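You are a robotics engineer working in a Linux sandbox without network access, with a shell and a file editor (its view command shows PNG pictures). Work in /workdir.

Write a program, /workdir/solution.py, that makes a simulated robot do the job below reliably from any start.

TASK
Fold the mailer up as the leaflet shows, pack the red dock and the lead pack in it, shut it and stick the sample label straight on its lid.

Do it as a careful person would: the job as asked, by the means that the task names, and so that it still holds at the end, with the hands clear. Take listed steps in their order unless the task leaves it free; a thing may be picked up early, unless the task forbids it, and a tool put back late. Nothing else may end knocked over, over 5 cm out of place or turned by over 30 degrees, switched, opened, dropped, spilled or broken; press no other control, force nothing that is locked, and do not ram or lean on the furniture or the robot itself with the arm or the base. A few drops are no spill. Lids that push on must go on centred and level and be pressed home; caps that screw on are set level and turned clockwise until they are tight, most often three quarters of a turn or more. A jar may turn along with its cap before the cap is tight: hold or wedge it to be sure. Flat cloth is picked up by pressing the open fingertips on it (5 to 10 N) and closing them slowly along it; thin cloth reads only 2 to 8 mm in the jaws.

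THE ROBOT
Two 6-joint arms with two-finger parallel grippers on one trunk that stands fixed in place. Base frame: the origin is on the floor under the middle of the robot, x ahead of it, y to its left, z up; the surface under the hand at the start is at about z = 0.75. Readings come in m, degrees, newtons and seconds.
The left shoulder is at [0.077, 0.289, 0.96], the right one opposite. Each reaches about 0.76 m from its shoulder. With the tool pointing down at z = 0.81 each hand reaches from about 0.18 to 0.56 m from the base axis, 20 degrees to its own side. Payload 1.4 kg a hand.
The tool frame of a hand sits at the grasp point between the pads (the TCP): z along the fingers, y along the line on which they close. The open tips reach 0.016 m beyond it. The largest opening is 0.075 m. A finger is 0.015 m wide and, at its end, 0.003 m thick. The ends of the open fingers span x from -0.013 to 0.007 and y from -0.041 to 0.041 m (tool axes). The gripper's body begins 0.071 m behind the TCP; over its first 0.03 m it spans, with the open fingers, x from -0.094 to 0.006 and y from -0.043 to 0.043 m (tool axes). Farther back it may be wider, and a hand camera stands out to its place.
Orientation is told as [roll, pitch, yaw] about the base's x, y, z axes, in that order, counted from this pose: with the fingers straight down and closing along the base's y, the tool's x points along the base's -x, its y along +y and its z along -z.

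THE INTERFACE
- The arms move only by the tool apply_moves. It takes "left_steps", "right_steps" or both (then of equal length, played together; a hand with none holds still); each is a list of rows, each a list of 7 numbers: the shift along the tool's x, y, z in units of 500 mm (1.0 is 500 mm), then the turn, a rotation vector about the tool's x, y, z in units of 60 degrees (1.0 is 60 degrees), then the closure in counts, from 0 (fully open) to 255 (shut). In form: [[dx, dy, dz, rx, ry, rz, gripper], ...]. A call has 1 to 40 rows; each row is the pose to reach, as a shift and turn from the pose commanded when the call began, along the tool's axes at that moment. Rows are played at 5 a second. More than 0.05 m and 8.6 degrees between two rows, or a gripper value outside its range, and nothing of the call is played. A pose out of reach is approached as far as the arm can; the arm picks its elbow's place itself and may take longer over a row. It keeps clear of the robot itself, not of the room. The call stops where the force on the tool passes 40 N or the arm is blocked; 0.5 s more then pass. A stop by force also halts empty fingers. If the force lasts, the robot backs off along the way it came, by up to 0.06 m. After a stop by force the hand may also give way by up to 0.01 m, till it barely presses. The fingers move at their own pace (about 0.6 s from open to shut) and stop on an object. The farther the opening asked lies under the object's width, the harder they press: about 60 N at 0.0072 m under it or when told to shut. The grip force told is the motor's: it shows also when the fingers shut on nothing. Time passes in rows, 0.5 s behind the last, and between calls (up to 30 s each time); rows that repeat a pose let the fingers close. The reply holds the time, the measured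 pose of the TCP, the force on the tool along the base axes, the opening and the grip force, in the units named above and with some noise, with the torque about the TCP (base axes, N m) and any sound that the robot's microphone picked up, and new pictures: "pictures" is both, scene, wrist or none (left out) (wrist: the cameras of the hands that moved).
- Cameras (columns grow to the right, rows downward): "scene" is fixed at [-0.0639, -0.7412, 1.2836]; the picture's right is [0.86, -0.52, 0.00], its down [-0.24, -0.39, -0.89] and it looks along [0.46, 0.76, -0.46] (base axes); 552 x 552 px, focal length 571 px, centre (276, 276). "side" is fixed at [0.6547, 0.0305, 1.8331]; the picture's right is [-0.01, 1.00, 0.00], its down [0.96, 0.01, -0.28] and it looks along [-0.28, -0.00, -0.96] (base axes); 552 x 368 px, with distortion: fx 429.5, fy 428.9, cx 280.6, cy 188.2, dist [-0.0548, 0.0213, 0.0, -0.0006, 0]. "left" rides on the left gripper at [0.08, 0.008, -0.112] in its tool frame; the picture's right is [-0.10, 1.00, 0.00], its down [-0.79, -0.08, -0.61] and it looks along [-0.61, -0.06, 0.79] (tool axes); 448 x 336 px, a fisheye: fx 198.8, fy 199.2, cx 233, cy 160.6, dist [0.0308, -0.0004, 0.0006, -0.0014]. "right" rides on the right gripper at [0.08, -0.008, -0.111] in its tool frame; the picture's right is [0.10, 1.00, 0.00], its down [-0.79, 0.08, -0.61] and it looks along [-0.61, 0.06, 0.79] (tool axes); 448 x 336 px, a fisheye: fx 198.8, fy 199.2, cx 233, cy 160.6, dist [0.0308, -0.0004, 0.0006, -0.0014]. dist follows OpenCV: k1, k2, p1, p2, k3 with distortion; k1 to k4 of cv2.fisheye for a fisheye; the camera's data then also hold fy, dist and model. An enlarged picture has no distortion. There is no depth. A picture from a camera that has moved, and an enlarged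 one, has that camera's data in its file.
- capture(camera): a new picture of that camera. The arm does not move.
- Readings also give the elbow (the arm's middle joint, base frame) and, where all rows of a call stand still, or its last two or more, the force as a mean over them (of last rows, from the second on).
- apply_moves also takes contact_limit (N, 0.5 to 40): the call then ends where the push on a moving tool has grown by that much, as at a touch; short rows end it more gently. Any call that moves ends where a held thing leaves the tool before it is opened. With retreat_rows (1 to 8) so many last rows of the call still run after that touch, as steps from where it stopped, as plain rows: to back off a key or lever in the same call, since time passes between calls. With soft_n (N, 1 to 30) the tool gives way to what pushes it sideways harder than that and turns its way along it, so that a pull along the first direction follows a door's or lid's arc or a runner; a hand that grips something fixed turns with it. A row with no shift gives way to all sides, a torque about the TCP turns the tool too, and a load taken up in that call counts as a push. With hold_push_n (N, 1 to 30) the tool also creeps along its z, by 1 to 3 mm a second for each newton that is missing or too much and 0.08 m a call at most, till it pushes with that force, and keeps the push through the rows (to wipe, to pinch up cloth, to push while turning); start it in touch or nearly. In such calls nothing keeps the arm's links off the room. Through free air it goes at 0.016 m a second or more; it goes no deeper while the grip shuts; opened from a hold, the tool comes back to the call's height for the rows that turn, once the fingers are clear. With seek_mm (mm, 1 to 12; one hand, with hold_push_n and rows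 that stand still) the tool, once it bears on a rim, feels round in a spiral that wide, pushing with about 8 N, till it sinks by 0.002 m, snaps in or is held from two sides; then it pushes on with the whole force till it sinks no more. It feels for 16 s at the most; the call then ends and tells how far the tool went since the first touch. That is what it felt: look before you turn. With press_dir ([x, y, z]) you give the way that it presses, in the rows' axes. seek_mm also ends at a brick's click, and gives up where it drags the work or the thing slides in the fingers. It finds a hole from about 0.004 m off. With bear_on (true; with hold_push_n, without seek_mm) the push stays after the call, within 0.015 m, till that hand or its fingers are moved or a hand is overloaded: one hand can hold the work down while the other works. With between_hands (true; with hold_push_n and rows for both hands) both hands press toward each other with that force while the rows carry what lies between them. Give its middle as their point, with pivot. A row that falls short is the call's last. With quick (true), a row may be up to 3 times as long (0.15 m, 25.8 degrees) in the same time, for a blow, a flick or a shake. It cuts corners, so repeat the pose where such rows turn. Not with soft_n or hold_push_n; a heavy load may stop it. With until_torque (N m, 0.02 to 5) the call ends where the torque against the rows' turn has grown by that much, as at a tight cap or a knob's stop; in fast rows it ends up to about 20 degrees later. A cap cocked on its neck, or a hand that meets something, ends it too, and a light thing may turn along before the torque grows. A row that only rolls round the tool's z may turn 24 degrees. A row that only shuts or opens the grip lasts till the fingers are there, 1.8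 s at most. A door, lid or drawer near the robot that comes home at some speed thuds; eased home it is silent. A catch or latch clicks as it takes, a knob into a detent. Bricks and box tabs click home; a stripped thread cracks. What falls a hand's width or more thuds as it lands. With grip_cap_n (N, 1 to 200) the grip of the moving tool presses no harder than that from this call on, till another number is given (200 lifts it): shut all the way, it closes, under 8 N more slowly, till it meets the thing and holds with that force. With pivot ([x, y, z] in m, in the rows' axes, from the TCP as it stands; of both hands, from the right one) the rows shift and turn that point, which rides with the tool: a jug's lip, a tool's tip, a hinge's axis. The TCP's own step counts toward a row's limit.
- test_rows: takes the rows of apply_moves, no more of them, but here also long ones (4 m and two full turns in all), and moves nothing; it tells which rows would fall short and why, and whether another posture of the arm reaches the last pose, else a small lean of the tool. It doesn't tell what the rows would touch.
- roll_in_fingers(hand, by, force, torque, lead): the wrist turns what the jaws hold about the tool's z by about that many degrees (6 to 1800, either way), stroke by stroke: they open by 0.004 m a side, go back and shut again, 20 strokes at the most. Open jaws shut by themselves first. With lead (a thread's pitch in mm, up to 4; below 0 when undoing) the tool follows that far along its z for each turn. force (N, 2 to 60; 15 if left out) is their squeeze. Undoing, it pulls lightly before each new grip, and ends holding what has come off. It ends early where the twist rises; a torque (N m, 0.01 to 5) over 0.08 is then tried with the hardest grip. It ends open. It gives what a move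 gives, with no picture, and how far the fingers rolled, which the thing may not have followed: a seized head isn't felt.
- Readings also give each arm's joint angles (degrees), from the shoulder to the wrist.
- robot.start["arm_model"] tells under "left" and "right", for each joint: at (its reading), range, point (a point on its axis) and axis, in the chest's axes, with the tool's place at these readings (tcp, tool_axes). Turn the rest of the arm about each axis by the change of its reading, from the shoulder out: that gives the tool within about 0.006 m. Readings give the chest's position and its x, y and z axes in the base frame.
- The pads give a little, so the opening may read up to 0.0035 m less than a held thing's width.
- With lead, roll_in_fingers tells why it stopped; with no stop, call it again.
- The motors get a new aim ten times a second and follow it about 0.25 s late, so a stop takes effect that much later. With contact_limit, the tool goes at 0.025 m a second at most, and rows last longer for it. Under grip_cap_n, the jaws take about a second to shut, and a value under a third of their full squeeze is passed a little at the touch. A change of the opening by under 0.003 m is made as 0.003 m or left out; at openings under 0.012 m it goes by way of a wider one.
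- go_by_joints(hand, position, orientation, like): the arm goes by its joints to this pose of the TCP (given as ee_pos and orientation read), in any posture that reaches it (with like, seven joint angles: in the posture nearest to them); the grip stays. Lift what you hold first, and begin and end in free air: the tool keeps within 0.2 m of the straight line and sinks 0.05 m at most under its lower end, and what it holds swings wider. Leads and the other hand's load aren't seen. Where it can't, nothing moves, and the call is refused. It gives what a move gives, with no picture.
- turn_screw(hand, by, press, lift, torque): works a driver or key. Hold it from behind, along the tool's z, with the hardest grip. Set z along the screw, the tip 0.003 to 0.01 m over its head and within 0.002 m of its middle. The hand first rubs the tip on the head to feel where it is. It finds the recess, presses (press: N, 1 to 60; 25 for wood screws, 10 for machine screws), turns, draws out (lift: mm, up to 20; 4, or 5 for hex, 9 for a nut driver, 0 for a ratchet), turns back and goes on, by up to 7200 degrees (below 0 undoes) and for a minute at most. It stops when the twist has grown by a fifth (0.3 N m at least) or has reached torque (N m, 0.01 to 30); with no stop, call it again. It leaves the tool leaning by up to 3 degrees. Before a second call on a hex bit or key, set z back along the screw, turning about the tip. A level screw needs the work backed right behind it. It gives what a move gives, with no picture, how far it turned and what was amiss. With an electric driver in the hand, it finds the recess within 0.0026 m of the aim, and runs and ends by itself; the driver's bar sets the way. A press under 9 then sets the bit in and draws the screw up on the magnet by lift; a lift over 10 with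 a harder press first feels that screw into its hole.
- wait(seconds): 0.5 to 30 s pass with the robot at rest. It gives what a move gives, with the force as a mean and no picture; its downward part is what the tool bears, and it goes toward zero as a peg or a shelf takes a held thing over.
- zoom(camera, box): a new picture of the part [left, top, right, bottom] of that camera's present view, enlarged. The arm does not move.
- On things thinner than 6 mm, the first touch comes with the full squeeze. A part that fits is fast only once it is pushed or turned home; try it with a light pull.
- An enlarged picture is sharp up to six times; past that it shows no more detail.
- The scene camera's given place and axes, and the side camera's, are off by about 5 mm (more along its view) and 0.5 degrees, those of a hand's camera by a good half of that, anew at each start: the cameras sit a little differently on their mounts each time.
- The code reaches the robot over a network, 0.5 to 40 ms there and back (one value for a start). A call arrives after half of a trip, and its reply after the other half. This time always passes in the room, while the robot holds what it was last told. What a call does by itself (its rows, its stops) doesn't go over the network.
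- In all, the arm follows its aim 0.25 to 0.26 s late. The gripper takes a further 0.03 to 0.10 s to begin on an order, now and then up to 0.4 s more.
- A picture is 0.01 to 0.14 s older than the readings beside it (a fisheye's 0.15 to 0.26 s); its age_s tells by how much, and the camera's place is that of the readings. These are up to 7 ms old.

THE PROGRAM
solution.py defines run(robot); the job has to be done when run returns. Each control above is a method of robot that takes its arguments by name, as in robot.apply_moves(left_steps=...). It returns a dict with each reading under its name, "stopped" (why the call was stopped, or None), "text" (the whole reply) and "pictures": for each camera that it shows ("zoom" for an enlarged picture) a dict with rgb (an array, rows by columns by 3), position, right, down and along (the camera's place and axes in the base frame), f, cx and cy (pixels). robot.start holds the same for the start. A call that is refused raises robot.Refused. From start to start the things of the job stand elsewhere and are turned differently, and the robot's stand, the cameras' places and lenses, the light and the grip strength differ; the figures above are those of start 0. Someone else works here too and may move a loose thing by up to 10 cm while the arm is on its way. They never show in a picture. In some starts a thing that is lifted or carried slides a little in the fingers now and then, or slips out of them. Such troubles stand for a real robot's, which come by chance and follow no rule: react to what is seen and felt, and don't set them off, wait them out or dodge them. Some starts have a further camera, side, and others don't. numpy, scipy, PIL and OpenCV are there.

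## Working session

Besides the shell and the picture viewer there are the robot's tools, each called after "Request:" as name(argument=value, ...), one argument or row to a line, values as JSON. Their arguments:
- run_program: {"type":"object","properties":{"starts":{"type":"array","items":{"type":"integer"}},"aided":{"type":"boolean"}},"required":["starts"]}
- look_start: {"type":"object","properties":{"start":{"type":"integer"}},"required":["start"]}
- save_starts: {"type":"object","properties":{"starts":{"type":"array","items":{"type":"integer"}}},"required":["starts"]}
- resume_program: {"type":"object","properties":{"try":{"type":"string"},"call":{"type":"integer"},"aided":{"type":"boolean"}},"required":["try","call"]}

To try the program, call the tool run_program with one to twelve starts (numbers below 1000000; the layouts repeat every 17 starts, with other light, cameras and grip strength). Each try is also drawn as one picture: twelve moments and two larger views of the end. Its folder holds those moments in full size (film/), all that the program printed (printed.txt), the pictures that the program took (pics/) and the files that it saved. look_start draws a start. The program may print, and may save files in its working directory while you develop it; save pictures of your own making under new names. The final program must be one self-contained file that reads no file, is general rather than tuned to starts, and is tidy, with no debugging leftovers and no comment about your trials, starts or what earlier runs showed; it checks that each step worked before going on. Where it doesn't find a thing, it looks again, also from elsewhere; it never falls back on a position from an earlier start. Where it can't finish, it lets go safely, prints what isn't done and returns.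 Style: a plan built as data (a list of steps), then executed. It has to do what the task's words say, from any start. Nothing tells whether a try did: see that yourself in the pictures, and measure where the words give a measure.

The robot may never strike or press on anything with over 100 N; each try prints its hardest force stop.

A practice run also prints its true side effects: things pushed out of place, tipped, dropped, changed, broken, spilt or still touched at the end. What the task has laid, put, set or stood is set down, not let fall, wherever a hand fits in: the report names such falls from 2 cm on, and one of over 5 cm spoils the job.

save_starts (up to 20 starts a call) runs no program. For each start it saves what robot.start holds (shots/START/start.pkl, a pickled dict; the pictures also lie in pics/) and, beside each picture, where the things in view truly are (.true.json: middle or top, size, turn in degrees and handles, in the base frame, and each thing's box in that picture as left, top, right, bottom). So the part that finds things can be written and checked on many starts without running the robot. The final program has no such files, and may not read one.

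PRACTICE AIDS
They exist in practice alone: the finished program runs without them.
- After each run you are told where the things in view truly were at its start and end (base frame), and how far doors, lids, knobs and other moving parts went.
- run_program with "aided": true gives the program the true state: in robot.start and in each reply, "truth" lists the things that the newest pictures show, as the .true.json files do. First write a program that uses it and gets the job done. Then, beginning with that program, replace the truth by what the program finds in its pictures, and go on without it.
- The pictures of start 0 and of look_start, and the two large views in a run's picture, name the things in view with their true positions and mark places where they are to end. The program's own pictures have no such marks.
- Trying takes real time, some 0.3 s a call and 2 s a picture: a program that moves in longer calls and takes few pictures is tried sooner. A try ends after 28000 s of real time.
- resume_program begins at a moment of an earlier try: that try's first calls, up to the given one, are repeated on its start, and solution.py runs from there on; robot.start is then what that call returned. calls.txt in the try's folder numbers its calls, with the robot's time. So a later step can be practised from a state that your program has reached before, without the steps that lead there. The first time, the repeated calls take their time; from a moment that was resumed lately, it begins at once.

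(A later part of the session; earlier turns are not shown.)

Request:
run_program(
  starts=[34,35,36,37,38,39,40,41,42,43,44,45],
  aided=true,
)

```text
start 34: the program ran to its end; ended at 1080 s after 664 calls; force stops 0; side effects: red dock is still touched; picture: runs/074_start34/film.png
truly, at the start (base frame, m): mailer middle [0.377, 0.041, 0.751], turned -106.0 degrees; red dock middle [0.244, -0.265, 0.778], turned -106.0 degrees; mailer inside top [0.381, 0.04, 0.752], turned -106.0 degrees; lead pack middle [0.332, -0.296, 0.764], turned -112.0 degrees; sample label middle [0.466, 0.32, 0.825], turned -70.0 degrees; mailer left front ear middle [0.326, 0.161, 0.751], turned to -0.0 degrees (shut 90.0, open 0.0); mailer front wall middle [0.297, 0.064, 0.751], turned to 0.0 degrees (shut 90.0, open 0.0); mailer left outer wall middle [0.408, 0.15, 0.751], turned to -0.0 degrees (shut 90.0, open 0.0); mailer left wall top middle [0.417, 0.183, 0.751], turned to -0.0 degrees (shut 90.0, open 0.0); mailer left inner wall middle [0.426, 0.215, 0.751], turned to -0.0 degrees (shut 90.0, open 0.0); mailer right front ear middle [0.271, -0.033, 0.751], turned to -0.0 degrees (shut 90.0, open 0.0); mailer left back ear middle [0.482, 0.116, 0.751], turned to 0.0 degrees (shut 90.0, open 0.0); mailer right inner wall middle [0.327, -0.133, 0.751], turned to -0.0 degrees (shut 90.0, open 0.0); mailer back wall middle [0.457, 0.019, 0.751], turned to -0.0 degrees (shut 90.0, open 0.0); mailer right wall top middle [0.336, -0.1, 0.751], turned to -0.0 degrees (shut 90.0, open 0.0); mailer right outer wall middle [0.346, -0.067, 0.751], turned to -0.0 degrees (shut 90.0, open 0.0)
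truly, at the end (base frame, m): mailer middle [0.371, -0.008, 0.751], turned -94.0 degrees; red dock middle [0.247, -0.264, 0.866], turned -107.0 degrees; mailer inside top [0.375, -0.008, 0.752], turned -94.0 degrees; lead pack middle [0.38, -0.032, 0.762], turned -94.0 degrees; sample label middle [0.466, 0.32, 0.825], turned -70.0 degrees; mailer left wall top middle [0.376, 0.071, 0.815], turned to 90.3 degrees (shut 90.0, open 0.0); sample tray middle [0.286, -0.28, 0.756], turned -109.0 degrees; mailer left outer wall middle [0.376, 0.073, 0.783], turned to 89.6 degrees (shut 90.0, open 0.0); mailer left lid wing middle [0.456, 0.056, 0.862], turned to 98.4 degrees (shut 90.0, open 0.0); mailer left front ear middle [0.348, 0.073, 0.781], turned to 89.5 degrees (shut 90.0, open 0.0); mailer left inner wall middle [0.376, 0.068, 0.784], turned to 89.1 degrees (shut 90.0, open 0.0); mailer left back ear middle [0.405, 0.069, 0.781], turned to 89.5 degrees (shut 90.0, open 0.0); mailer front wall middle [0.321, -0.004, 0.783], turned to 91.0 degrees (shut 90.0, open 0.0); mailer lid middle [0.464, -0.013, 0.842], turned to -57.1 degrees (shut 90.0, open 0.0); mailer back wall middle [0.422, -0.011, 0.783], turned to 90.0 degrees (shut 90.0, open 0.0); mailer tuck flap middle [0.493, -0.015, 0.895], turned to 83.5 degrees (shut 90.0, open 0.0)
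truly, parts that move: mailer left front ear turns from 90 (shut) to 0 (open) degrees: -0 at the start, -25 to 148.3 on the way, 89.5 at the end; mailer front wall turns from 90 (shut) to 0 (open) degrees: 0 at the start, 0 to 148.3 on the way, 91 at the end; mailer left outer wall turns from 90 (shut) to 0 (open) degrees: -0 at the start, -0 to 90.4 on the way, 89.6 at the end; mailer left wall top turns from 90 (shut) to 0 (open) degrees: -0 at the start, -0.1 to 90.5 on the way, 90.3 at the end; mailer left inner wall turns from 90 (shut) to 0 (open) degrees: -0 at the start, -0.1 to 131.1 on the way, 89.1 at the end; mailer right front ear turns from 90 (shut) to 0 (open) degrees: -0 at the start, -25 to 159.3 on the way, 89.5 at the end; mailer left back ear turns from 90 (shut) to 0 (open) degrees: 0 at the start, -23.4 to 152.9 on the way, 89.5 at the end; mailer right inner wall turns from 90 (shut) to 0 (open) degrees: -0 at the start, -0 to 141.4 on the way, 89.1 at the end

start 35: the program ran to its end; ended at 983 s after 610 calls; force stops 0; side effects: red dock is still touched; picture: runs/074_start35/film.png
truly, at the start (base frame, m): mailer middle [0.475, 0.033, 0.751], turned -146.0 degrees; red dock middle [0.434, -0.323, 0.778], turned 87.0 degrees; mailer inside top [0.477, 0.03, 0.752], turned -146.0 degrees; lead pack middle [0.342, -0.313, 0.764], turned 81.0 degrees; sample label middle [0.56, 0.38, 0.825], turned -138.0 degrees; mailer right inner wall middle [0.324, -0.067, 0.751], turned to -0.0 degrees (shut 90.0, open 0.0); mailer right wall top middle [0.352, -0.049, 0.751], turned to -0.0 degrees (shut 90.0, open 0.0); sample tray middle [0.39, -0.318, 0.756], turned 84.0 degrees; mailer right back ear middle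 [0.436, -0.09, 0.751], turned to 0.0 degrees (shut 90.0, open 0.0); mailer right outer wall middle [0.381, -0.03, 0.751], turned to -0.0 degrees (shut 90.0, open 0.0); mailer right lid wing middle [0.487, -0.158, 0.751], turned to 0.0 degrees (shut 90.0, open 0.0); mailer right front ear middle [0.346, 0.045, 0.751], turned to -0.0 degrees (shut 90.0, open 0.0); dustpan middle [0.181, 0.803, 0.88], turned -12.0 degrees; mailer back wall middle [0.521, -0.036, 0.751], turned to -0.0 degrees (shut 90.0, open 0.0); mailer lid middle [0.566, -0.104, 0.751], turned to -0.0 degrees (shut 90.0, open 0.0); label feeder middle [0.589, 0.348, 0.787], turned -138.0 degrees
truly, at the end (base frame, m): mailer middle [0.433, 0.129, 0.751], turned -108.0 degrees; red dock middle [0.398, 0.036, 0.908], turned 72.0 degrees; mailer inside top [0.437, 0.128, 0.752], turned -108.0 degrees; lead pack middle [0.432, 0.102, 0.762], turned 73.0 degrees; sample label middle [0.56, 0.38, 0.825], turned -138.0 degrees; mailer right wall top middle [0.408, 0.054, 0.815], turned to 89.9 degrees (shut 90.0, open 0.0); mailer right lid wing middle [0.489, 0.037, 0.862], turned to 96.4 degrees (shut 90.0, open 0.0); mailer left wall top middle [0.458, 0.204, 0.815], turned to 91.4 degrees (shut 90.0, open 0.0); mailer right outer wall middle [0.408, 0.052, 0.783], turned to 89.6 degrees (shut 90.0, open 0.0); mailer right inner wall middle [0.409, 0.057, 0.784], turned to 89.4 degrees (shut 90.0, open 0.0); mailer right front ear middle [0.381, 0.063, 0.781], turned to 89.5 degrees (shut 90.0, open 0.0); mailer left front ear middle [0.431, 0.212, 0.781], turned to 89.5 degrees (shut 90.0, open 0.0); mailer right back ear middle [0.436, 0.045, 0.782], turned to 89.4 degrees (shut 90.0, open 0.0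); mailer left outer wall middle [0.459, 0.206, 0.783], turned to 89.6 degrees (shut 90.0, open 0.0); mailer left inner wall middle [0.457, 0.201, 0.784], turned to 87.9 degrees (shut 90.0, open 0.0); mailer left lid wing middle [0.533, 0.168, 0.861], turned to 98.3 degrees (shut 90.0, open 0.0)
truly, parts that move: mailer right inner wall turns from 90 (shut) to 0 (open) degrees: -0 at the start, -0 to 137.7 on the way, 89.4 at the end; mailer right wall top turns from 90 (shut) to 0 (open) degrees: -0 at the start, -1.6 to 91 on the way, 89.9 at the end; mailer right back ear turns from 90 (shut) to 0 (open) degrees: 0 at the start, -27.7 to 142.3 on the way, 89.4 at the end; mailer right outer wall turns from 90 (shut) to 0 (open) degrees: -0 at the start, -0 to 90.5 on the way, 89.6 at the end; mailer right lid wing turns from 90 (shut) to 0 (open) degrees: 0 at the start, 0 to 165 on the way, 96.4 at the end; mailer right front ear turns from 90 (shut) to 0 (open) degrees: -0 at the start, -14.7 to 149.8 on the way, 89.5 at the end; mailer back wall turns from 90 (shut) to 0 (open) degrees: -0 at the start, -0 to 150 on the way, 89.3 at the end; mailer lid turns from 90 (shut) to 0 (open) degrees: -0 at the start, -94.4 to 2.7 on the way, -58 at the end

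start 36: the program ran to its end; ended at 736 s after 463 calls; force stops 2, the hardest at 45 N; side effects: none; picture: runs/074_start36/film.png
truly, at the start (base frame, m): mailer middle [0.443, -0.196, 0.751], turned -73.0 degrees; red dock middle [0.367, -0.479, 0.778], turned 34.0 degrees; mailer inside top [0.447, -0.195, 0.752], turned -73.0 degrees; lead pack middle [0.319, -0.399, 0.764], turned 28.0 degrees; sample label middle [0.545, 0.19, 0.825], turned -109.0 degrees; mailer left inner wall middle [0.391, -0.023, 0.751], turned to -0.0 degrees (shut 90.0, open 0.0); mailer left wall top middle [0.401, -0.055, 0.751], turned to -0.0 degrees (shut 90.0, open 0.0); mailer left front ear middle [0.336, -0.124, 0.751], turned to -0.0 degrees (shut 90.0, open 0.0); mailer left outer wall middle [0.411, -0.088, 0.751], turned to -0.0 degrees (shut 90.0, open 0.0); mailer right front ear middle [0.395, -0.316, 0.751], turned to -0.0 degrees (shut 90.0, open 0.0); sample tray middle [0.344, -0.44, 0.756], turned 31.0 degrees; mailer front wall middle [0.364, -0.22, 0.751], turned to 0.0 degrees (shut 90.0, open 0.0); mailer left back ear middle [0.492, -0.076, 0.751], turned to 0.0 degrees (shut 90.0, open 0.0); mailer right outer wall middle [0.476, -0.305, 0.751], turned to -0.0 degrees (shut 90.0, open 0.0); mailer right wall top middle [0.486, -0.337, 0.751], turned to -0.0 degrees (shut 90.0, open 0.0); mailer right inner wall middle [0.496, -0.369, 0.751], turned to -0.0 degrees (shut 90.0, open 0.0)
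truly, at the end (base frame, m): mailer middle [0.401, -0.059, 0.751], turned -100.0 degrees; red dock middle [0.367, -0.479, 0.778], turned 34.0 degrees; mailer inside top [0.405, -0.06, 0.752], turned -100.0 degrees; lead pack middle [0.319, -0.399, 0.764], turned 28.0 degrees; sample label middle [0.545, 0.19, 0.825], turned -109.0 degrees; mailer right wall top middle [0.381, -0.177, 0.804], turned to 52.6 degrees (shut 90.0, open 0.0); mailer right inner wall middle [0.386, -0.147, 0.815], turned to 59.6 degrees (shut 90.0, open 0.0); mailer left wall top middle [0.414, 0.019, 0.815], turned to 90.1 degrees (shut 90.0, open 0.0); mailer right lid wing middle [0.471, -0.165, 0.854], turned to 33.7 degrees (shut 90.0, open 0.0); mailer right outer wall middle [0.384, -0.158, 0.776], turned to 51.7 degrees (shut 90.0, open 0.0); mailer left outer wall middle [0.414, 0.021, 0.783], turned to 89.6 degrees (shut 90.0, open 0.0); mailer left front ear middle [0.386, 0.023, 0.781], turned to 89.5 degrees (shut 90.0, open 0.0); mailer right front ear middle [0.36, -0.132, 0.781], turned to 89.1 degrees (shut 90.0, open 0.0); mailer left inner wall middle [0.413, 0.016, 0.784], turned to 89.3 degrees (shut 90.0, open 0.0); mailer right back ear middle [0.416, -0.143, 0.782], turned to 85.9 degrees (shut 90.0, open 0.0); mailer left lid wing middle [0.51, 0.02, 0.844], turned to 1.1 degrees (shut 90.0, open 0.0)
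truly, parts that move: mailer left inner wall turns from 90 (shut) to 0 (open) degrees: -0 at the start, -0.3 to 128.3 on the way, 89.3 at the end; mailer left wall top turns from 90 (shut) to 0 (open) degrees: -0 at the start, -0.6 to 91.4 on the way, 90.1 at the end; mailer left front ear turns from 90 (shut) to 0 (open) degrees: -0 at the start, -17.4 to 151.6 on the way, 89.5 at the end; mailer left outer wall turns from 90 (shut) to 0 (open) degrees: -0 at the start, -0 to 90.5 on the way, 89.6 at the end; mailer right front ear turns from 90 (shut) to 0 (open) degrees: -0 at the start, -17.4 to 151.6 on the way, 89.1 at the end; mailer front wall turns from 90 (shut) to 0 (open) degrees: 0 at the start, 0 to 145.7 on the way, 91 at the end; mailer left back ear turns from 90 (shut) to 0 (open) degrees: 0 at the start, -25.3 to 143.1 on the way, 89.4 at the end; mailer right outer wall turns from 90 (shut) to 0 (open) degrees: -0 at the start, -0 to 90.5 on the way, 51.7 at the end

start 37: the program ran to its end; ended at 746 s after 469 calls; force stops 0; side effects: none; picture: runs/074_start37/film.png
truly, at the start (base frame, m): mailer middle [0.385, 0.051, 0.751], turned -93.0 degrees; red dock middle [0.487, -0.235, 0.778], turned 164.0 degrees; mailer inside top [0.389, 0.05, 0.752], turned -93.0 degrees; lead pack middle [0.457, -0.323, 0.764], turned 158.0 degrees; sample label middle [0.351, 0.412, 0.825], turned -112.0 degrees; mailer left front ear middle [0.31, 0.156, 0.751], turned to -0.0 degrees (shut 90.0, open 0.0); mailer right inner wall middle [0.375, -0.13, 0.751], turned to -0.0 degrees (shut 90.0, open 0.0); mailer right wall top middle [0.377, -0.097, 0.751], turned to -0.0 degrees (shut 90.0, open 0.0); mailer right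 front ear middle [0.298, -0.046, 0.751], turned to -0.0 degrees (shut 90.0, open 0.0); mailer left outer wall middle [0.391, 0.163, 0.751], turned to -0.0 degrees (shut 90.0, open 0.0); mailer right outer wall middle [0.379, -0.062, 0.751], turned to -0.0 degrees (shut 90.0, open 0.0); mailer front wall middle [0.303, 0.055, 0.751], turned to 0.0 degrees (shut 90.0, open 0.0); mailer left wall top middle [0.393, 0.198, 0.751], turned to -0.0 degrees (shut 90.0, open 0.0); mailer left inner wall middle [0.395, 0.231, 0.751], turned to -0.0 degrees (shut 90.0, open 0.0); mailer right back ear middle [0.461, -0.055, 0.751], turned to 0.0 degrees (shut 90.0, open 0.0); mailer left back ear middle [0.472, 0.147, 0.751], turned to 0.0 degrees (shut 90.0, open 0.0)
truly, at the end (base frame, m): mailer middle [0.362, -0.006, 0.751], turned -90.0 degrees; red dock middle [0.487, -0.235, 0.778], turned 164.0 degrees; mailer inside top [0.366, -0.006, 0.752], turned -90.0 degrees; lead pack middle [0.457, -0.323, 0.764], turned 158.0 degrees; sample label middle [0.351, 0.412, 0.825], turned -112.0 degrees; mailer left wall top middle [0.363, 0.073, 0.815], turned to 92.1 degrees (shut 90.0, open 0.0); mailer right wall top middle [0.362, -0.085, 0.815], turned to 88.7 degrees (shut 90.0, open 0.0); mailer left lid wing middle [0.449, 0.084, 0.855], turned to 40.2 degrees (shut 90.0, open 0.0); mailer left outer wall middle [0.363, 0.075, 0.783], turned to 89.6 degrees (shut 90.0, open 0.0); mailer left front ear middle [0.334, 0.073, 0.781], turned to 89.5 degrees (shut 90.0, open 0.0); mailer left inner wall middle [0.363, 0.07, 0.784], turned to 87.3 degrees (shut 90.0, open 0.0); mailer right lid wing middle [0.456, -0.103, 0.842], turned to 0.1 degrees (shut 90.0, open 0.0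); mailer right outer wall middle [0.362, -0.087, 0.783], turned to 89.6 degrees (shut 90.0, open 0.0); mailer right front ear middle [0.333, -0.084, 0.781], turned to 89.5 degrees (shut 90.0, open 0.0); mailer right inner wall middle [0.362, -0.082, 0.784], turned to 90.7 degrees (shut 90.0, open 0.0); mailer left back ear middle [0.392, 0.073, 0.782], turned to 89.5 degrees (shut 90.0, open 0.0)
truly, parts that move: mailer left front ear turns from 90 (shut) to 0 (open) degrees: -0 at the start, -11.3 to 149.1 on the way, 89.5 at the end; mailer right inner wall turns from 90 (shut) to 0 (open) degrees: -0 at the start, -0 to 140.3 on the way, 90.7 at the end; mailer right wall top turns from 90 (shut) to 0 (open) degrees: -0 at the start, -0 to 91.1 on the way, 88.7 at the end; mailer right front ear turns from 90 (shut) to 0 (open) degrees: -0 at the start, -11.3 to 151.8 on the way, 89.5 at the end; mailer left outer wall turns from 90 (shut) to 0 (open) degrees: -0 at the start, -0 to 90.8 on the way, 89.6 at the end; mailer right outer wall turns from 90 (shut) to 0 (open) degrees: -0 at the start, -0 to 90.5 on the way, 89.6 at the end; mailer front wall turns from 90 (shut) to 0 (open) degrees: 0 at the start, 0 to 143.6 on the way, 90.5 at the end; mailer left wall top turns from 90 (shut) to 0 (open) degrees: -0 at the start, -1.5 to 92.4 on the way, 92.1 at the end

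start 38: the program ran to its end; ended at 978 s after 589 calls; force stops 0; side effects: red dock is still touched; picture: runs/074_start38/film.png
truly, at the start (base frame, m): mailer middle [0.376, 0.038, 0.751], turned -108.0 degrees; red dock middle [0.389, -0.326, 0.778], turned 6.0 degrees; mailer inside top [0.38, 0.037, 0.752], turned -108.0 degrees; lead pack middle [0.385, -0.233, 0.764], turned 0.0 degrees; sample label middle [0.297, 0.415, 0.825], turned -99.0 degrees; mailer left front ear middle [0.331, 0.159, 0.751], turned to -0.0 degrees (shut 90.0, open 0.0); mailer front wall middle [0.298, 0.064, 0.751], turned to 0.0 degrees (shut 90.0, open 0.0); mailer right inner wall middle [0.32, -0.134, 0.751], turned to -0.0 degrees (shut 90.0, open 0.0); mailer left outer wall middle [0.412, 0.145, 0.751], turned to -0.0 degrees (shut 90.0, open 0.0); mailer right wall top middle [0.33, -0.102, 0.751], turned to -0.0 degrees (shut 90.0, open 0.0); mailer left wall top middle [0.423, 0.178, 0.751], turned to -0.0 degrees (shut 90.0, open 0.0); mailer right outer wall middle [0.341, -0.069, 0.751], turned to -0.0 degrees (shut 90.0, open 0.0); mailer left inner wall middle [0.433, 0.21, 0.751], turned to -0.0 degrees (shut 90.0, open 0.0); mailer right front ear middle [0.268, -0.032, 0.751], turned to -0.0 degrees (shut 90.0, open 0.0); mailer right back ear middle [0.422, -0.083, 0.751], turned to 0.0 degrees (shut 90.0, open 0.0); sample tray middle [0.387, -0.281, 0.756], turned 3.0 degrees
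truly, at the end (base frame, m): mailer middle [0.417, 0.141, 0.751], turned -105.0 degrees; red dock middle [0.382, 0.049, 0.909], turned 75.0 degrees; mailer inside top [0.421, 0.14, 0.752], turned -105.0 degrees; lead pack middle [0.417, 0.118, 0.762], turned -105.0 degrees; sample label middle [0.297, 0.415, 0.825], turned -99.0 degrees; mailer right wall top middle [0.396, 0.066, 0.815], turned to 90.5 degrees (shut 90.0, open 0.0); mailer left wall top middle [0.438, 0.217, 0.815], turned to 91.9 degrees (shut 90.0, open 0.0); mailer right lid wing middle [0.48, 0.051, 0.86], turned to 96.0 degrees (shut 90.0, open 0.0); mailer right front ear middle [0.369, 0.073, 0.781], turned to 89.5 degrees (shut 90.0, open 0.0); mailer right outer wall middle [0.395, 0.063, 0.783], turned to 89.6 degrees (shut 90.0, open 0.0); mailer right inner wall middle [0.397, 0.068, 0.784], turned to 88.8 degrees (shut 90.0, open 0.0); mailer left front ear middle [0.411, 0.225, 0.781], turned to 89.5 degrees (shut 90.0, open 0.0); mailer right back ear middle [0.424, 0.058, 0.782], turned to 89.4 degrees (shut 90.0, open 0.0); mailer left outer wall middle [0.439, 0.22, 0.783], turned to 89.6 degrees (shut 90.0, open 0.0); mailer left inner wall middle [0.437, 0.215, 0.784], turned to 87.5 degrees (shut 90.0, open 0.0); mailer left back ear middle [0.466, 0.21, 0.782], turned to 89.4 degrees (shut 90.0, open 0.0)
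truly, parts that move: mailer left front ear turns from 90 (shut) to 0 (open) degrees: -0 at the start, -20.2 to 150.8 on the way, 89.5 at the end; mailer front wall turns from 90 (shut) to 0 (open) degrees: 0 at the start, 0 to 146.6 on the way, 90.3 at the end; mailer right inner wall turns from 90 (shut) to 0 (open) degrees: -0 at the start, -0 to 141.3 on the way, 88.8 at the end; mailer left outer wall turns from 90 (shut) to 0 (open) degrees: -0 at the start, -0 to 90.5 on the way, 89.6 at the end; mailer right wall top turns from 90 (shut) to 0 (open) degrees: -0 at the start, -0 to 90.9 on the way, 90.5 at the end; mailer left wall top turns from 90 (shut) to 0 (open) degrees: -0 at the start, -1 to 93.2 on the way, 91.9 at the end; mailer right outer wall turns from 90 (shut) to 0 (open) degrees: -0 at the start, -0 to 90.5 on the way, 89.6 at the end; mailer left inner wall turns from 90 (shut) to 0 (open) degrees: -0 at the start, -0 to 136.6 on the way, 87.5 at the end

start 39: the program ran to its end; ended at 588 s after 359 calls; force stops 1, the hardest at 54 N; side effects: none; picture: runs/074_start39/film.png
truly, at the start (base frame, m): mailer middle [0.398, 0.147, 0.751], turned -76.0 degrees; red dock middle [0.532, -0.17, 0.779], turned -2.0 degrees; mailer inside top [0.402, 0.148, 0.752], turned -76.0 degrees; lead pack middle [0.539, -0.077, 0.765], turned -8.0 degrees; sample label middle [0.277, 0.476, 0.825], turned -60.0 degrees; mailer left front ear middle [0.296, 0.225, 0.751], turned to -0.0 degrees (shut 90.0, open 0.0); mailer left outer wall middle [0.372, 0.256, 0.751], turned to -0.0 degrees (shut 90.0, open 0.0); mailer left wall top middle [0.364, 0.29, 0.751], turned to -0.0 degrees (shut 90.0, open 0.0); mailer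 left inner wall middle [0.356, 0.322, 0.751], turned to -0.0 degrees (shut 90.0, open 0.0); mailer front wall middle [0.318, 0.127, 0.751], turned to -0.0 degrees (shut 90.0, open 0.0); mailer left back ear middle [0.454, 0.264, 0.751], turned to -0.0 degrees (shut 90.0, open 0.0); mailer back wall middle [0.479, 0.166, 0.751], turned to 0.0 degrees (shut 90.0, open 0.0); mailer right front ear middle [0.343, 0.029, 0.751], turned to -0.0 degrees (shut 90.0, open 0.0); label feeder middle [0.314, 0.498, 0.787], turned -60.0 degrees; mailer left lid wing middle [0.536, 0.279, 0.751], turned to 0.0 degrees (shut 90.0, open 0.0); mailer right outer wall middle [0.425, 0.037, 0.751], turned to 0.1 degrees (shut 90.0, open 0.0)
truly, at the end (base frame, m): mailer middle [0.387, 0.123, 0.771], turned -89.0 degrees; red dock middle [0.517, -0.187, 0.778], turned 14.0 degrees; mailer inside top [0.391, 0.123, 0.771], turned -89.0 degrees; lead pack middle [0.471, -0.108, 0.764], turned 16.0 degrees; sample label middle [0.277, 0.476, 0.825], turned -60.0 degrees; mailer left wall top middle [0.407, 0.241, 0.822], turned to 22.6 degrees (shut 90.0, open 0.0); mailer left inner wall middle [0.414, 0.214, 0.837], turned to 75.4 degrees (shut 90.0, open 0.0); mailer right front ear middle [0.365, 0.038, 0.819], turned to 72.1 degrees (shut 90.0, open 0.0); mailer left outer wall middle [0.396, 0.223, 0.796], turned to 55.5 degrees (shut 90.0, open 0.0); mailer left front ear middle [0.364, 0.202, 0.819], turned to 87.8 degrees (shut 90.0, open 0.0); mailer left back ear middle [0.441, 0.203, 0.787], turned to 89.4 degrees (shut 90.0, open 0.0); mailer right wall top middle [0.389, -0.024, 0.772], turned to -0.3 degrees (shut 90.0, open 0.0); mailer right inner wall middle [0.389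, -0.057, 0.772], turned to 0.1 degrees (shut 90.0, open 0.0); mailer right outer wall middle [0.388, 0.01, 0.771], turned to 0.4 degrees (shut 90.0, open 0.0); mailer front wall middle [0.343, 0.123, 0.823], turned to 72.6 degrees (shut 90.0, open 0.0); mailer left lid wing middle [0.53, 0.222, 0.779], turned to 0.1 degrees (shut 90.0, open 0.0)
truly, parts that move: mailer left front ear turns from 90 (shut) to 0 (open) degrees: -0 at the start, -7.6 to 148.3 on the way, 87.8 at the end; mailer left outer wall turns from 90 (shut) to 0 (open) degrees: -0 at the start, -0 to 98.2 on the way, 55.5 at the end; mailer left wall top turns from 90 (shut) to 0 (open) degrees: -0 at the start, -22.6 to 67.8 on the way, 22.6 at the end; mailer left inner wall turns from 90 (shut) to 0 (open) degrees: -0 at the start, -0 to 131.1 on the way, 75.4 at the end; mailer front wall turns from 90 (shut) to 0 (open) degrees: -0 at the start, -0 to 141.8 on the way, 72.6 at the end; mailer left back ear turns from 90 (shut) to 0 (open) degrees: -0 at the start, -29.8 to 163.6 on the way, 89.4 at the end; mailer back wall turns from 90 (shut) to 0 (open) degrees: 0 at the start, 0 to 150.9 on the way, 66.1 at the end; mailer right front ear turns from 90 (shut) to 0 (open) degrees: -0 at the start, -7.6 to 151 on the way, 72.1 at the end

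start 40: the program ran to its end; ended at 998 s after 621 calls; force stops 1, the hardest at 40 N; side effects: none; picture: runs/074_start40/film.png
truly, at the start (base frame, m): mailer middle [0.363, 0.039, 0.751], turned -59.0 degrees; red dock middle [0.366, -0.193, 0.778], turned -153.0 degrees; mailer inside top [0.366, 0.041, 0.752], turned -59.0 degrees; lead pack middle [0.404, -0.278, 0.764], turned -159.0 degrees; sample label middle [0.334, 0.44, 0.825], turned -112.0 degrees; mailer right front ear middle [0.345, -0.089, 0.751], turned to -0.0 degrees (shut 90.0, open 0.0); sample tray middle [0.384, -0.235, 0.756], turned -156.0 degrees; mailer left front ear middle [0.241, 0.084, 0.751], turned to -0.0 degrees (shut 90.0, open 0.0); mailer front wall middle [0.292, -0.003, 0.751], turned to 0.0 degrees (shut 90.0, open 0.0); mailer left outer wall middle [0.304, 0.136, 0.751], turned to -0.0 degrees (shut 90.0, open 0.0); mailer right outer wall middle [0.421, -0.058, 0.751], turned to -0.0 degrees (shut 90.0, open 0.0); mailer right wall top middle [0.438, -0.087, 0.751], turned to -0.0 degrees (shut 90.0, open 0.0); mailer left wall top middle [0.287, 0.166, 0.751], turned to -0.0 degrees (shut 90.0, open 0.0); mailer right inner wall middle [0.455, -0.116, 0.751], turned to -0.0 degrees (shut 90.0, open 0.0); mailer left inner wall middle [0.27, 0.195, 0.751], turned to -0.0 degrees (shut 90.0, open 0.0); mailer left back ear middle [0.38, 0.168, 0.751], turned to 0.0 degrees (shut 90.0, open 0.0)
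truly, at the end (base frame, m): mailer middle [0.394, 0.072, 0.751], turned -89.0 degrees; red dock middle [0.398, 0.102, 0.776], turned -91.0 degrees; mailer inside top [0.398, 0.072, 0.752], turned -89.0 degrees; lead pack middle [0.399, 0.049, 0.762], turned -89.0 degrees; sample label middle [0.334, 0.44, 0.825], turned -112.0 degrees; mailer tuck flap middle [0.514, 0.074, 0.894], turned to 86.8 degrees (shut 90.0, open 0.0); mailer right wall top middle [0.395, -0.007, 0.815], turned to 89.0 degrees (shut 90.0, open 0.0); mailer lid middle [0.486, 0.074, 0.842], turned to -57.6 degrees (shut 90.0, open 0.0); mailer right lid wing middle [0.488, -0.023, 0.842], turned to 0.1 degrees (shut 90.0, open 0.0); mailer right outer wall middle [0.395, -0.009, 0.783], turned to 89.6 degrees (shut 90.0, open 0.0); mailer right front ear middle [0.366, -0.007, 0.781], turned to 89.5 degrees (shut 90.0, open 0.0); mailer right inner wall middle [0.395, -0.004, 0.784], turned to 90.4 degrees (shut 90.0, open 0.0); mailer left lid wing middle [0.478, 0.166, 0.853], turned to 31.4 degrees (shut 90.0, open 0.0); mailer left wall top middle [0.392, 0.151, 0.815], turned to 89.4 degrees (shut 90.0, open 0.0); mailer back wall middle [0.444, 0.073, 0.783], turned to 90.3 degrees (shut 90.0, open 0.0); mailer front wall middle [0.343, 0.071, 0.783], turned to 90.0 degrees (shut 90.0, open 0.0)
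truly, parts that move: mailer right front ear turns from 90 (shut) to 0 (open) degrees: -0 at the start, -14.1 to 154.3 on the way, 89.5 at the end; mailer left front ear turns from 90 (shut) to 0 (open) degrees: -0 at the start, -14.1 to 146.6 on the way, 89.5 at the end; mailer front wall turns from 90 (shut) to 0 (open) degrees: 0 at the start, 0 to 145 on the way, 90 at the end; mailer left outer wall turns from 90 (shut) to 0 (open) degrees: -0 at the start, -0 to 91.5 on the way, 89.6 at the end; mailer right outer wall turns from 90 (shut) to 0 (open) degrees: -0 at the start, -0.2 to 90.5 on the way, 89.6 at the end; mailer right wall top turns from 90 (shut) to 0 (open) degrees: -0 at the start, -0 to 90.5 on the way, 89 at the end; mailer left wall top turns from 90 (shut) to 0 (open) degrees: -0 at the start, -0 to 92.6 on the way, 89.4 at the end; mailer right inner wall turns from 90 (shut) to 0 (open) degrees: -0 at the start, -0 to 137.2 on the way, 90.4 at the end

start 41: the program ran to its end; ended at 1165 s after 666 calls; force stops 0; side effects: none; picture: runs/074_start41/film.png
truly, at the start (base frame, m): mailer middle [0.453, 0.157, 0.751], turned -102.0 degrees; red dock middle [0.5, -0.262, 0.778], turned 32.0 degrees; mailer inside top [0.457, 0.157, 0.752], turned -102.0 degrees; lead pack middle [0.455, -0.181, 0.764], turned 26.0 degrees; sample label middle [0.46, 0.447, 0.825], turned -57.0 degrees; mailer front wall middle [0.372, 0.174, 0.751], turned to 0.0 degrees (shut 90.0, open 0.0); mailer left front ear middle [0.394, 0.272, 0.751], turned to -0.0 degrees (shut 90.0, open 0.0); mailer right front ear middle [0.353, 0.075, 0.751], turned to -0.0 degrees (shut 90.0, open 0.0); mailer left outer wall middle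 [0.476, 0.268, 0.751], turned to -0.0 degrees (shut 90.0, open 0.0); mailer left wall top middle [0.483, 0.302, 0.751], turned to -0.0 degrees (shut 90.0, open 0.0); mailer left inner wall middle [0.489, 0.335, 0.751], turned to -0.0 degrees (shut 90.0, open 0.0); mailer right outer wall middle [0.43, 0.047, 0.751], turned to -0.0 degrees (shut 90.0, open 0.0); mailer back wall middle [0.534, 0.141, 0.751], turned to -0.0 degrees (shut 90.0, open 0.0); mailer left back ear middle [0.553, 0.24, 0.751], turned to 0.0 degrees (shut 90.0, open 0.0); mailer right inner wall middle [0.417, -0.02, 0.751], turned to -0.0 degrees (shut 90.0, open 0.0); mailer right wall top middle [0.423, 0.013, 0.751], turned to -0.0 degrees (shut 90.0, open 0.0)
truly, at the end (base frame, m): mailer middle [0.387, 0.027, 0.751], turned -82.0 degrees; red dock middle [0.389, 0.053, 0.776], turned 101.0 degrees; mailer inside top [0.391, 0.027, 0.752], turned -82.0 degrees; lead pack middle [0.392, 0.003, 0.762], turned 99.0 degrees; sample label middle [0.395, 0.007, 0.815], turned -81.0 degrees; mailer right wall top middle [0.399, -0.051, 0.815], turned to 90.4 degrees (shut 90.0, open 0.0); mailer lid middle [0.387, 0.027, 0.814], turned to 90.4 degrees (shut 90.0, open 0.0); mailer right outer wall middle [0.399, -0.053, 0.783], turned to 89.6 degrees (shut 90.0, open 0.0); mailer right front ear middle [0.37, -0.055, 0.782], turned to 89.5 degrees (shut 90.0, open 0.0); mailer right lid wing middle [0.398, -0.043, 0.79], turned to 95.7 degrees (shut 90.0, open 0.0); mailer right inner wall middle [0.398, -0.048, 0.784], turned to 89.0 degrees (shut 90.0, open 0.0); mailer right back ear middle [0.427, -0.047, 0.781], turned to 89.5 degrees (shut 90.0, open 0.0); mailer left wall top middle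 [0.376, 0.105, 0.815], turned to 95.1 degrees (shut 90.0, open 0.0); mailer back wall middle [0.437, 0.034, 0.783], turned to 90.9 degrees (shut 90.0, open 0.0); mailer left lid wing middle [0.377, 0.095, 0.79], turned to 97.4 degrees (shut 90.0, open 0.0); mailer tuck flap middle [0.339, 0.02, 0.784], turned to 89.2 degrees (shut 90.0, open 0.0)
truly, parts that move: mailer front wall turns from 90 (shut) to 0 (open) degrees: 0 at the start, 0 to 143 on the way, 89.4 at the end; mailer left front ear turns from 90 (shut) to 0 (open) degrees: -0 at the start, -10 to 148.9 on the way, 89.5 at the end; mailer right front ear turns from 90 (shut) to 0 (open) degrees: -0 at the start, -10 to 150.3 on the way, 89.5 at the end; mailer left outer wall turns from 90 (shut) to 0 (open) degrees: -0 at the start, -0 to 91 on the way, 89.6 at the end; mailer left wall top turns from 90 (shut) to 0 (open) degrees: -0 at the start, -0 to 96.5 on the way, 95.1 at the end; mailer left inner wall turns from 90 (shut) to 0 (open) degrees: -0 at the start, -0 to 117.4 on the way, 84.2 at the end; mailer right outer wall turns from 90 (shut) to 0 (open) degrees: -0 at the start, -0 to 90.5 on the way, 89.6 at the end; mailer back wall turns from 90 (shut) to 0 (open) degrees: -0 at the start, -0 to 150.4 on the way, 90.9 at the end

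start 42: the program ran to its end; ended at 719 s after 421 calls; force stops 1, the hardest at 42 N; side effects: none; picture: runs/074_start42/film.png
truly, at the start (base frame, m): mailer middle [0.282, -0.112, 0.751], turned -110.0 degrees; red dock middle [0.356, -0.444, 0.778], turned 68.0 degrees; mailer inside top [0.285, -0.113, 0.752], turned -110.0 degrees; lead pack middle [0.272, -0.404, 0.764], turned 62.0 degrees; sample label middle [0.439, 0.224, 0.825], turned -112.0 degrees; sample tray middle [0.315, -0.424, 0.756], turned 65.0 degrees; mailer left front ear middle [0.239, 0.011, 0.751], turned to -0.0 degrees (shut 90.0, open 0.0); mailer left outer wall middle [0.32, -0.005, 0.751], turned to -0.0 degrees (shut 90.0, open 0.0); mailer front wall middle [0.204, -0.084, 0.751], turned to 0.0 degrees (shut 90.0, open 0.0); mailer left wall top middle [0.331, 0.027, 0.751], turned to -0.0 degrees (shut 90.0, open 0.0); mailer left inner wall middle [0.342, 0.059, 0.751], turned to -0.0 degrees (shut 90.0, open 0.0); mailer left back ear middle [0.392, -0.044, 0.751], turned to 0.0 degrees (shut 90.0, open 0.0); mailer right inner wall middle [0.221, -0.282, 0.751], turned to -0.0 degrees (shut 90.0, open 0.0); mailer back wall middle [0.36, -0.14, 0.751], turned to -0.0 degrees (shut 90.0, open 0.0); mailer right wall top middle [0.232, -0.25, 0.751], turned to -0.0 degrees (shut 90.0, open 0.0); mailer right back ear middle [0.324, -0.234, 0.751], turned to 0.0 degrees (shut 90.0, open 0.0)
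truly, at the end (base frame, m): mailer middle [0.352, -0.131, 0.787], turned -74.0 degrees; red dock middle [0.356, -0.444, 0.778], turned 68.0 degrees; mailer inside top [0.355, -0.13, 0.785], turned -74.0 degrees; lead pack middle [0.272, -0.404, 0.764], turned 62.0 degrees; sample label middle [0.439, 0.224, 0.825], turned -112.0 degrees; mailer right front ear middle [0.375, -0.207, 0.83], turned to 88.7 degrees (shut 90.0, open 0.0); mailer right wall top middle [0.421, -0.236, 0.824], turned to 56.6 degrees (shut 90.0, open 0.0); mailer right inner wall middle [0.421, -0.205, 0.832], turned to 53.4 degrees (shut 90.0, open 0.0); mailer right outer wall middle [0.397, -0.223, 0.805], turned to 51.3 degrees (shut 90.0, open 0.0); mailer left wall top middle [0.374, -0.043, 0.832], turned to 94.4 degrees (shut 90.0, open 0.0); mailer left lid wing middle [0.452, -0.003, 0.78], turned to 0.0 degrees (shut 90.0, open 0.0); mailer right back ear middle [0.415, -0.195, 0.787], turned to 88.6 degrees (shut 90.0, open 0.0); mailer front wall middle [0.339, -0.135, 0.847], turned to 88.2 degrees (shut 90.0, open 0.0); mailer left outer wall middle [0.352, -0.047, 0.81], turned to 89.6 degrees (shut 90.0, open 0.0); mailer left inner wall middle [0.353, -0.052, 0.81], turned to 85.0 degrees (shut 90.0, open 0.0); mailer left back ear middle [0.372, -0.044, 0.787], turned to 89.4 degrees (shut 90.0, open 0.0)
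truly, parts that move: mailer left front ear turns from 90 (shut) to 0 (open) degrees: -0 at the start, -22.1 to 147.5 on the way, 89.4 at the end; mailer left outer wall turns from 90 (shut) to 0 (open) degrees: -0 at the start, -0 to 90.6 on the way, 89.6 at the end; mailer front wall turns from 90 (shut) to 0 (open) degrees: 0 at the start, 0 to 147.3 on the way, 88.2 at the end; mailer left wall top turns from 90 (shut) to 0 (open) degrees: -0 at the start, -0.1 to 96.1 on the way, 94.4 at the end; mailer left inner wall turns from 90 (shut) to 0 (open) degrees: -0 at the start, -0 to 136.3 on the way, 85 at the end; mailer left back ear turns from 90 (shut) to 0 (open) degrees: 0 at the start, -27.7 to 147.8 on the way, 89.4 at the end; mailer right inner wall turns from 90 (shut) to 0 (open) degrees: -0 at the start, -0 to 94.5 on the way, 53.4 at the end; mailer back wall turns from 90 (shut) to 0 (open) degrees: -0 at the start, -0 to 150.3 on the way, 87.9 at the end

start 43: the program ran to its end; ended at 625 s after 392 calls; force stops 2, the hardest at 47 N; side effects: none; picture: runs/074_start43/film.png
truly, at the start (base frame, m): mailer middle [0.413, 0.03, 0.751], turned -87.0 degrees; red dock middle [0.404, -0.253, 0.779], turned 143.0 degrees; mailer inside top [0.417, 0.031, 0.752], turned -87.0 degrees; lead pack middle [0.344, -0.325, 0.765], turned 137.0 degrees; sample label middle [0.396, 0.39, 0.825], turned -60.0 degrees; label feeder middle [0.434, 0.412, 0.787], turned -60.0 degrees; mailer right front ear middle [0.337, -0.075, 0.751], turned to 0.0 degrees (shut 90.0, open 0.0); mailer front wall middle [0.331, 0.026, 0.751], turned to 0.0 degrees (shut 90.0, open 0.0); mailer right outer wall middle [0.419, -0.083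, 0.751], turned to 0.1 degrees (shut 90.0, open 0.0); mailer right wall top middle [0.421, -0.117, 0.751], turned to -0.1 degrees (shut 90.0, open 0.0); mailer right inner wall middle [0.423, -0.15, 0.751], turned to -0.1 degrees (shut 90.0, open 0.0); sample tray middle [0.375, -0.288, 0.757], turned 140.0 degrees; mailer left front ear middle [0.327, 0.127, 0.751], turned to 0.0 degrees (shut 90.0, open 0.0); mailer right back ear middle [0.5, -0.066, 0.751], turned to -0.0 degrees (shut 90.0, open 0.0); mailer left inner wall middle [0.404, 0.211, 0.751], turned to -0.0 degrees (shut 90.0, open 0.0); mailer back wall middle [0.496, 0.035, 0.751], turned to -0.0 degrees (shut 90.0, open 0.0)
truly, at the end (base frame, m): mailer middle [0.356, 0.081, 0.751], turned -102.0 degrees; red dock middle [0.343, -0.245, 0.778], turned 166.0 degrees; mailer inside top [0.36, 0.081, 0.752], turned -102.0 degrees; lead pack middle [0.315, -0.334, 0.764], turned 160.0 degrees; sample label middle [0.396, 0.39, 0.825], turned -60.0 degrees; mailer left inner wall middle [0.376, 0.172, 0.819], turned to 71.9 degrees (shut 90.0, open 0.0); mailer left wall top middle [0.382, 0.2, 0.804], turned to 31.4 degrees (shut 90.0, open 0.0); mailer left front ear middle [0.344, 0.165, 0.782], turned to 89.5 degrees (shut 90.0, open 0.0); mailer left outer wall middle [0.378, 0.18, 0.776], turned to 51.5 degrees (shut 90.0, open 0.0); mailer left back ear middle [0.407, 0.152, 0.785], turned to 86.0 degrees (shut 90.0, open 0.0); mailer right inner wall middle [0.317, -0.095, 0.751], turned to 0.1 degrees (shut 90.0, open 0.0); mailer right lid wing middle [0.44, -0.036, 0.836], turned to 0.1 degrees (shut 90.0, open 0.0); mailer right wall top middle [0.324, -0.062, 0.751], turned to 0.0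 degrees (shut 90.0, open 0.0); mailer left lid wing middle [0.475, 0.15, 0.849], turned to 35.0 degrees (shut 90.0, open 0.0); mailer right back ear middle [0.372, -0.003, 0.785], turned to 89.3 degrees (shut 90.0, open 0.0); mailer right front ear middle [0.31, 0.009, 0.782], turned to 83.1 degrees (shut 90.0, open 0.0)
truly, parts that move: mailer right front ear turns from 90 (shut) to 0 (open) degrees: 0 at the start, -27.7 to 152.4 on the way, 83.1 at the end; mailer front wall turns from 90 (shut) to 0 (open) degrees: 0 at the start, 0 to 149.2 on the way, 88.7 at the end; mailer right outer wall turns from 90 (shut) to 0 (open) degrees: 0.1 at the start, -1.4 to 0.4 on the way, 0.3 at the end; mailer right wall top turns from 90 (shut) to 0 (open) degrees: -0.1 at the start, -0.1 to 0.1 on the way, 0 at the end; mailer right inner wall turns from 90 (shut) to 0 (open) degrees: -0.1 at the start, -0.1 to 0.1 on the way, 0.1 at the end; mailer left front ear turns from 90 (shut) to 0 (open) degrees: 0 at the start, -27.7 to 151.4 on the way, 89.5 at the end; mailer right back ear turns from 90 (shut) to 0 (open) degrees: -0 at the start, -27.7 to 150.9 on the way, 89.3 at the end; mailer left inner wall turns from 90 (shut) to 0 (open) degrees: -0 at the start, -0 to 125 on the way, 71.9 at the end

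start 44: the program ran to its end; ended at 330 s after 196 calls; force stops 2, the hardest at 60 N; side effects: none; picture: runs/074_start44/film.png
truly, at the start (base frame, m): mailer middle [0.288, 0.114, 0.751], turned -62.0 degrees; red dock middle [0.484, -0.221, 0.778], turned 28.0 degrees; mailer inside top [0.291, 0.116, 0.752], turned -62.0 degrees; lead pack middle [0.445, -0.137, 0.764], turned 22.0 degrees; sample label middle [0.218, 0.475, 0.825], turned -91.0 degrees; mailer right front ear middle [0.264, -0.013, 0.751], turned to -0.0 degrees (shut 90.0, open 0.0); mailer left back ear middle [0.312, 0.241, 0.751], turned to 0.0 degrees (shut 90.0, open 0.0); mailer back wall middle [0.361, 0.153, 0.751], turned to -0.0 degrees (shut 90.0, open 0.0); mailer right outer wall middle [0.341, 0.014, 0.751], turned to -0.0 degrees (shut 90.0, open 0.0); mailer right wall top middle [0.357, -0.016, 0.751], turned to -0.0 degrees (shut 90.0, open 0.0); mailer left lid wing middle [0.389, 0.277, 0.751], turned to 0.0 degrees (shut 90.0, open 0.0); mailer right inner wall middle [0.373, -0.046, 0.751], turned to -0.0 degrees (shut 90.0, open 0.0); mailer lid middle [0.434, 0.191, 0.751], turned to -0.0 degrees (shut 90.0, open 0.0); mailer left outer wall middle [0.235, 0.214, 0.751], turned to -0.0 degrees (shut 90.0, open 0.0); mailer front wall middle [0.215, 0.075, 0.751], turned to 0.0 degrees (shut 90.0, open 0.0); mailer left wall top middle [0.219, 0.244, 0.751], turned to -0.0 degrees (shut 90.0, open 0.0)
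truly, at the end (base frame, m): mailer middle [0.289, 0.113, 0.751], turned -62.0 degrees; red dock middle [0.484, -0.221, 0.778], turned 28.0 degrees; mailer inside top [0.292, 0.115, 0.752], turned -62.0 degrees; lead pack middle [0.445, -0.137, 0.764], turned 22.0 degrees; sample label middle [0.218, 0.475, 0.825], turned -91.0 degrees; mailer left wall top middle [0.219, 0.243, 0.751], turned to -0.0 degrees (shut 90.0, open 0.0); mailer right front ear middle [0.264, -0.014, 0.753], turned to 0.0 degrees (shut 90.0, open 0.0); mailer right wall top middle [0.358, -0.017, 0.751], turned to 0.0 degrees (shut 90.0, open 0.0); mailer left inner wall middle [0.204, 0.272, 0.751], turned to -0.0 degrees (shut 90.0, open 0.0); mailer right inner wall middle [0.374, -0.047, 0.751], turned to -0.0 degrees (shut 90.0, open 0.0); mailer left outer wall middle [0.236, 0.212, 0.751], turned to 0.0 degrees (shut 90.0, open 0.0); mailer right outer wall middle [0.342, 0.013, 0.751], turned to 0.0 degrees (shut 90.0, open 0.0); mailer left back ear middle [0.313, 0.24, 0.751], turned to 0.0 degrees (shut 90.0, open 0.0); mailer left front ear middle [0.17, 0.163, 0.753], turned to 0.0 degrees (shut 90.0, open 0.0); mailer left lid wing middle [0.389, 0.275, 0.751], turned to 0.0 degrees (shut 90.0, open 0.0); mailer right back ear middle [0.408, 0.062, 0.751], turned to 0.0 degrees (shut 90.0, open 0.0)
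truly, parts that move: mailer right front ear turns from 90 (shut) to 0 (open) degrees: -0 at the start, -0 to -0 on the way, 0 at the end; mailer left back ear turns from 90 (shut) to 0 (open) degrees: 0 at the start, 0 to 0 on the way, 0 at the end; mailer back wall turns from 90 (shut) to 0 (open) degrees: -0 at the start, -0 to -0 on the way, 0 at the end; mailer right outer wall turns from 90 (shut) to 0 (open) degrees: -0 at the start, -0 to -0 on the way, 0 at the end; mailer right wall top turns from 90 (shut) to 0 (open) degrees: -0 at the start, -0 to -0 on the way, 0 at the end; mailer left lid wing turns from 90 (shut) to 0 (open) degrees: 0 at the start, 0 to 0 on the way, 0 at the end; mailer right inner wall turns from 90 (shut) to 0 (open) degrees: -0 at the start, -0 to -0 on the way, -0 at the end; mailer lid turns from 90 (shut) to 0 (open) degrees: -0 at the start, -0 to -0 on the way, -0 at the end

start 45: the program ran to its end; ended at 687 s after 415 calls; force stops 1, the hardest at 48 N; side effects: none; picture: runs/074_start45/film.png
truly, at the start (base frame, m): mailer middle [0.299, -0.054, 0.751], turned -118.0 degrees; red dock middle [0.29, -0.374, 0.778], turned -72.0 degrees; mailer inside top [0.303, -0.056, 0.752], turned -118.0 degrees; lead pack middle [0.38, -0.35, 0.764], turned -78.0 degrees; sample label middle [0.424, 0.238, 0.825], turned -80.0 degrees; mailer left front ear middle [0.276, 0.073, 0.751], turned to -0.0 degrees (shut 90.0, open 0.0); mailer front wall middle [0.227, -0.015, 0.751], turned to 0.0 degrees (shut 90.0, open 0.0); mailer right back ear middle [0.323, -0.182, 0.751], turned to 0.0 degrees (shut 90.0, open 0.0); mailer left outer wall middle [0.353, 0.045, 0.751], turned to -0.0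 degrees (shut 90.0, open 0.0); mailer right lid wing middle [0.399, -0.218, 0.751], turned to 0.0 degrees (shut 90.0, open 0.0); mailer right wall top middle [0.23, -0.184, 0.751], turned to -0.0 degrees (shut 90.0, open 0.0); mailer right inner wall middle [0.214, -0.214, 0.751], turned to -0.0 degrees (shut 90.0, open 0.0); mailer right outer wall middle [0.246, -0.154, 0.751], turned to -0.0 degrees (shut 90.0, open 0.0); mailer left wall top middle [0.369, 0.075, 0.751], turned to -0.0 degrees (shut 90.0, open 0.0); sample tray middle [0.333, -0.362, 0.756], turned -75.0 degrees; mailer left inner wall middle [0.385, 0.105, 0.751], turned to -0.0 degrees (shut 90.0, open 0.0)
truly, at the end (base frame, m): mailer middle [0.323, 0.018, 0.751], turned -91.0 degrees; red dock middle [0.289, -0.374, 0.778], turned -72.0 degrees; mailer inside top [0.327, 0.018, 0.752], turned -91.0 degrees; lead pack middle [0.379, -0.351, 0.764], turned -78.0 degrees; sample label middle [0.424, 0.238, 0.825], turned -80.0 degrees; mailer left inner wall middle [0.325, 0.125, 0.82], turned to 61.3 degrees (shut 90.0, open 0.0); mailer left wall top middle [0.326, 0.147, 0.796], turned to 34.4 degrees (shut 90.0, open 0.0); mailer left outer wall middle [0.325, 0.123, 0.773], turned to 42.1 degrees (shut 90.0, open 0.0); mailer left front ear middle [0.293, 0.098, 0.783], turned to 89.2 degrees (shut 90.0, open 0.0); mailer right front ear middle [0.289, -0.06, 0.783], turned to 89.5 degrees (shut 90.0, open 0.0); mailer right lid wing middle [0.425, -0.075, 0.846], turned to 38.6 degrees (shut 90.0, open 0.0); mailer right inner wall middle [0.319, -0.163, 0.751], turned to -0.1 degrees (shut 90.0, open 0.0); mailer right wall top middle [0.319, -0.129, 0.751], turned to -0.1 degrees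 (shut 90.0, open 0.0); mailer left back ear middle [0.36, 0.096, 0.785], turned to 88.4 degrees (shut 90.0, open 0.0); mailer right back ear middle [0.356, -0.062, 0.785], turned to 88.2 degrees (shut 90.0, open 0.0); mailer right outer wall middle [0.32, -0.095, 0.751], turned to 0.2 degrees (shut 90.0, open 0.0)
truly, parts that move: mailer left front ear turns from 90 (shut) to 0 (open) degrees: -0 at the start, -11.7 to 150.1 on the way, 89.2 at the end; mailer front wall turns from 90 (shut) to 0 (open) degrees: 0 at the start, 0 to 143.8 on the way, 84.5 at the end; mailer right back ear turns from 90 (shut) to 0 (open) degrees: 0 at the start, -27.7 to 149.1 on the way, 88.2 at the end; mailer left outer wall turns from 90 (shut) to 0 (open) degrees: -0 at the start, -0 to 92.8 on the way, 42.1 at the end; mailer right lid wing turns from 90 (shut) to 0 (open) degrees: 0 at the start, 0 to 78.8 on the way, 38.6 at the end; mailer right wall top turns from 90 (shut) to 0 (open) degrees: -0 at the start, -0.1 to -0 on the way, -0.1 at the end; mailer right inner wall turns from 90 (shut) to 0 (open) degrees: -0 at the start, -0.1 to -0 on the way, -0.1 at the end; mailer right outer wall turns from 90 (shut) to 0 (open) degrees: -0 at the start, -0 to 0.3 on the way, 0.2 at the end
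```

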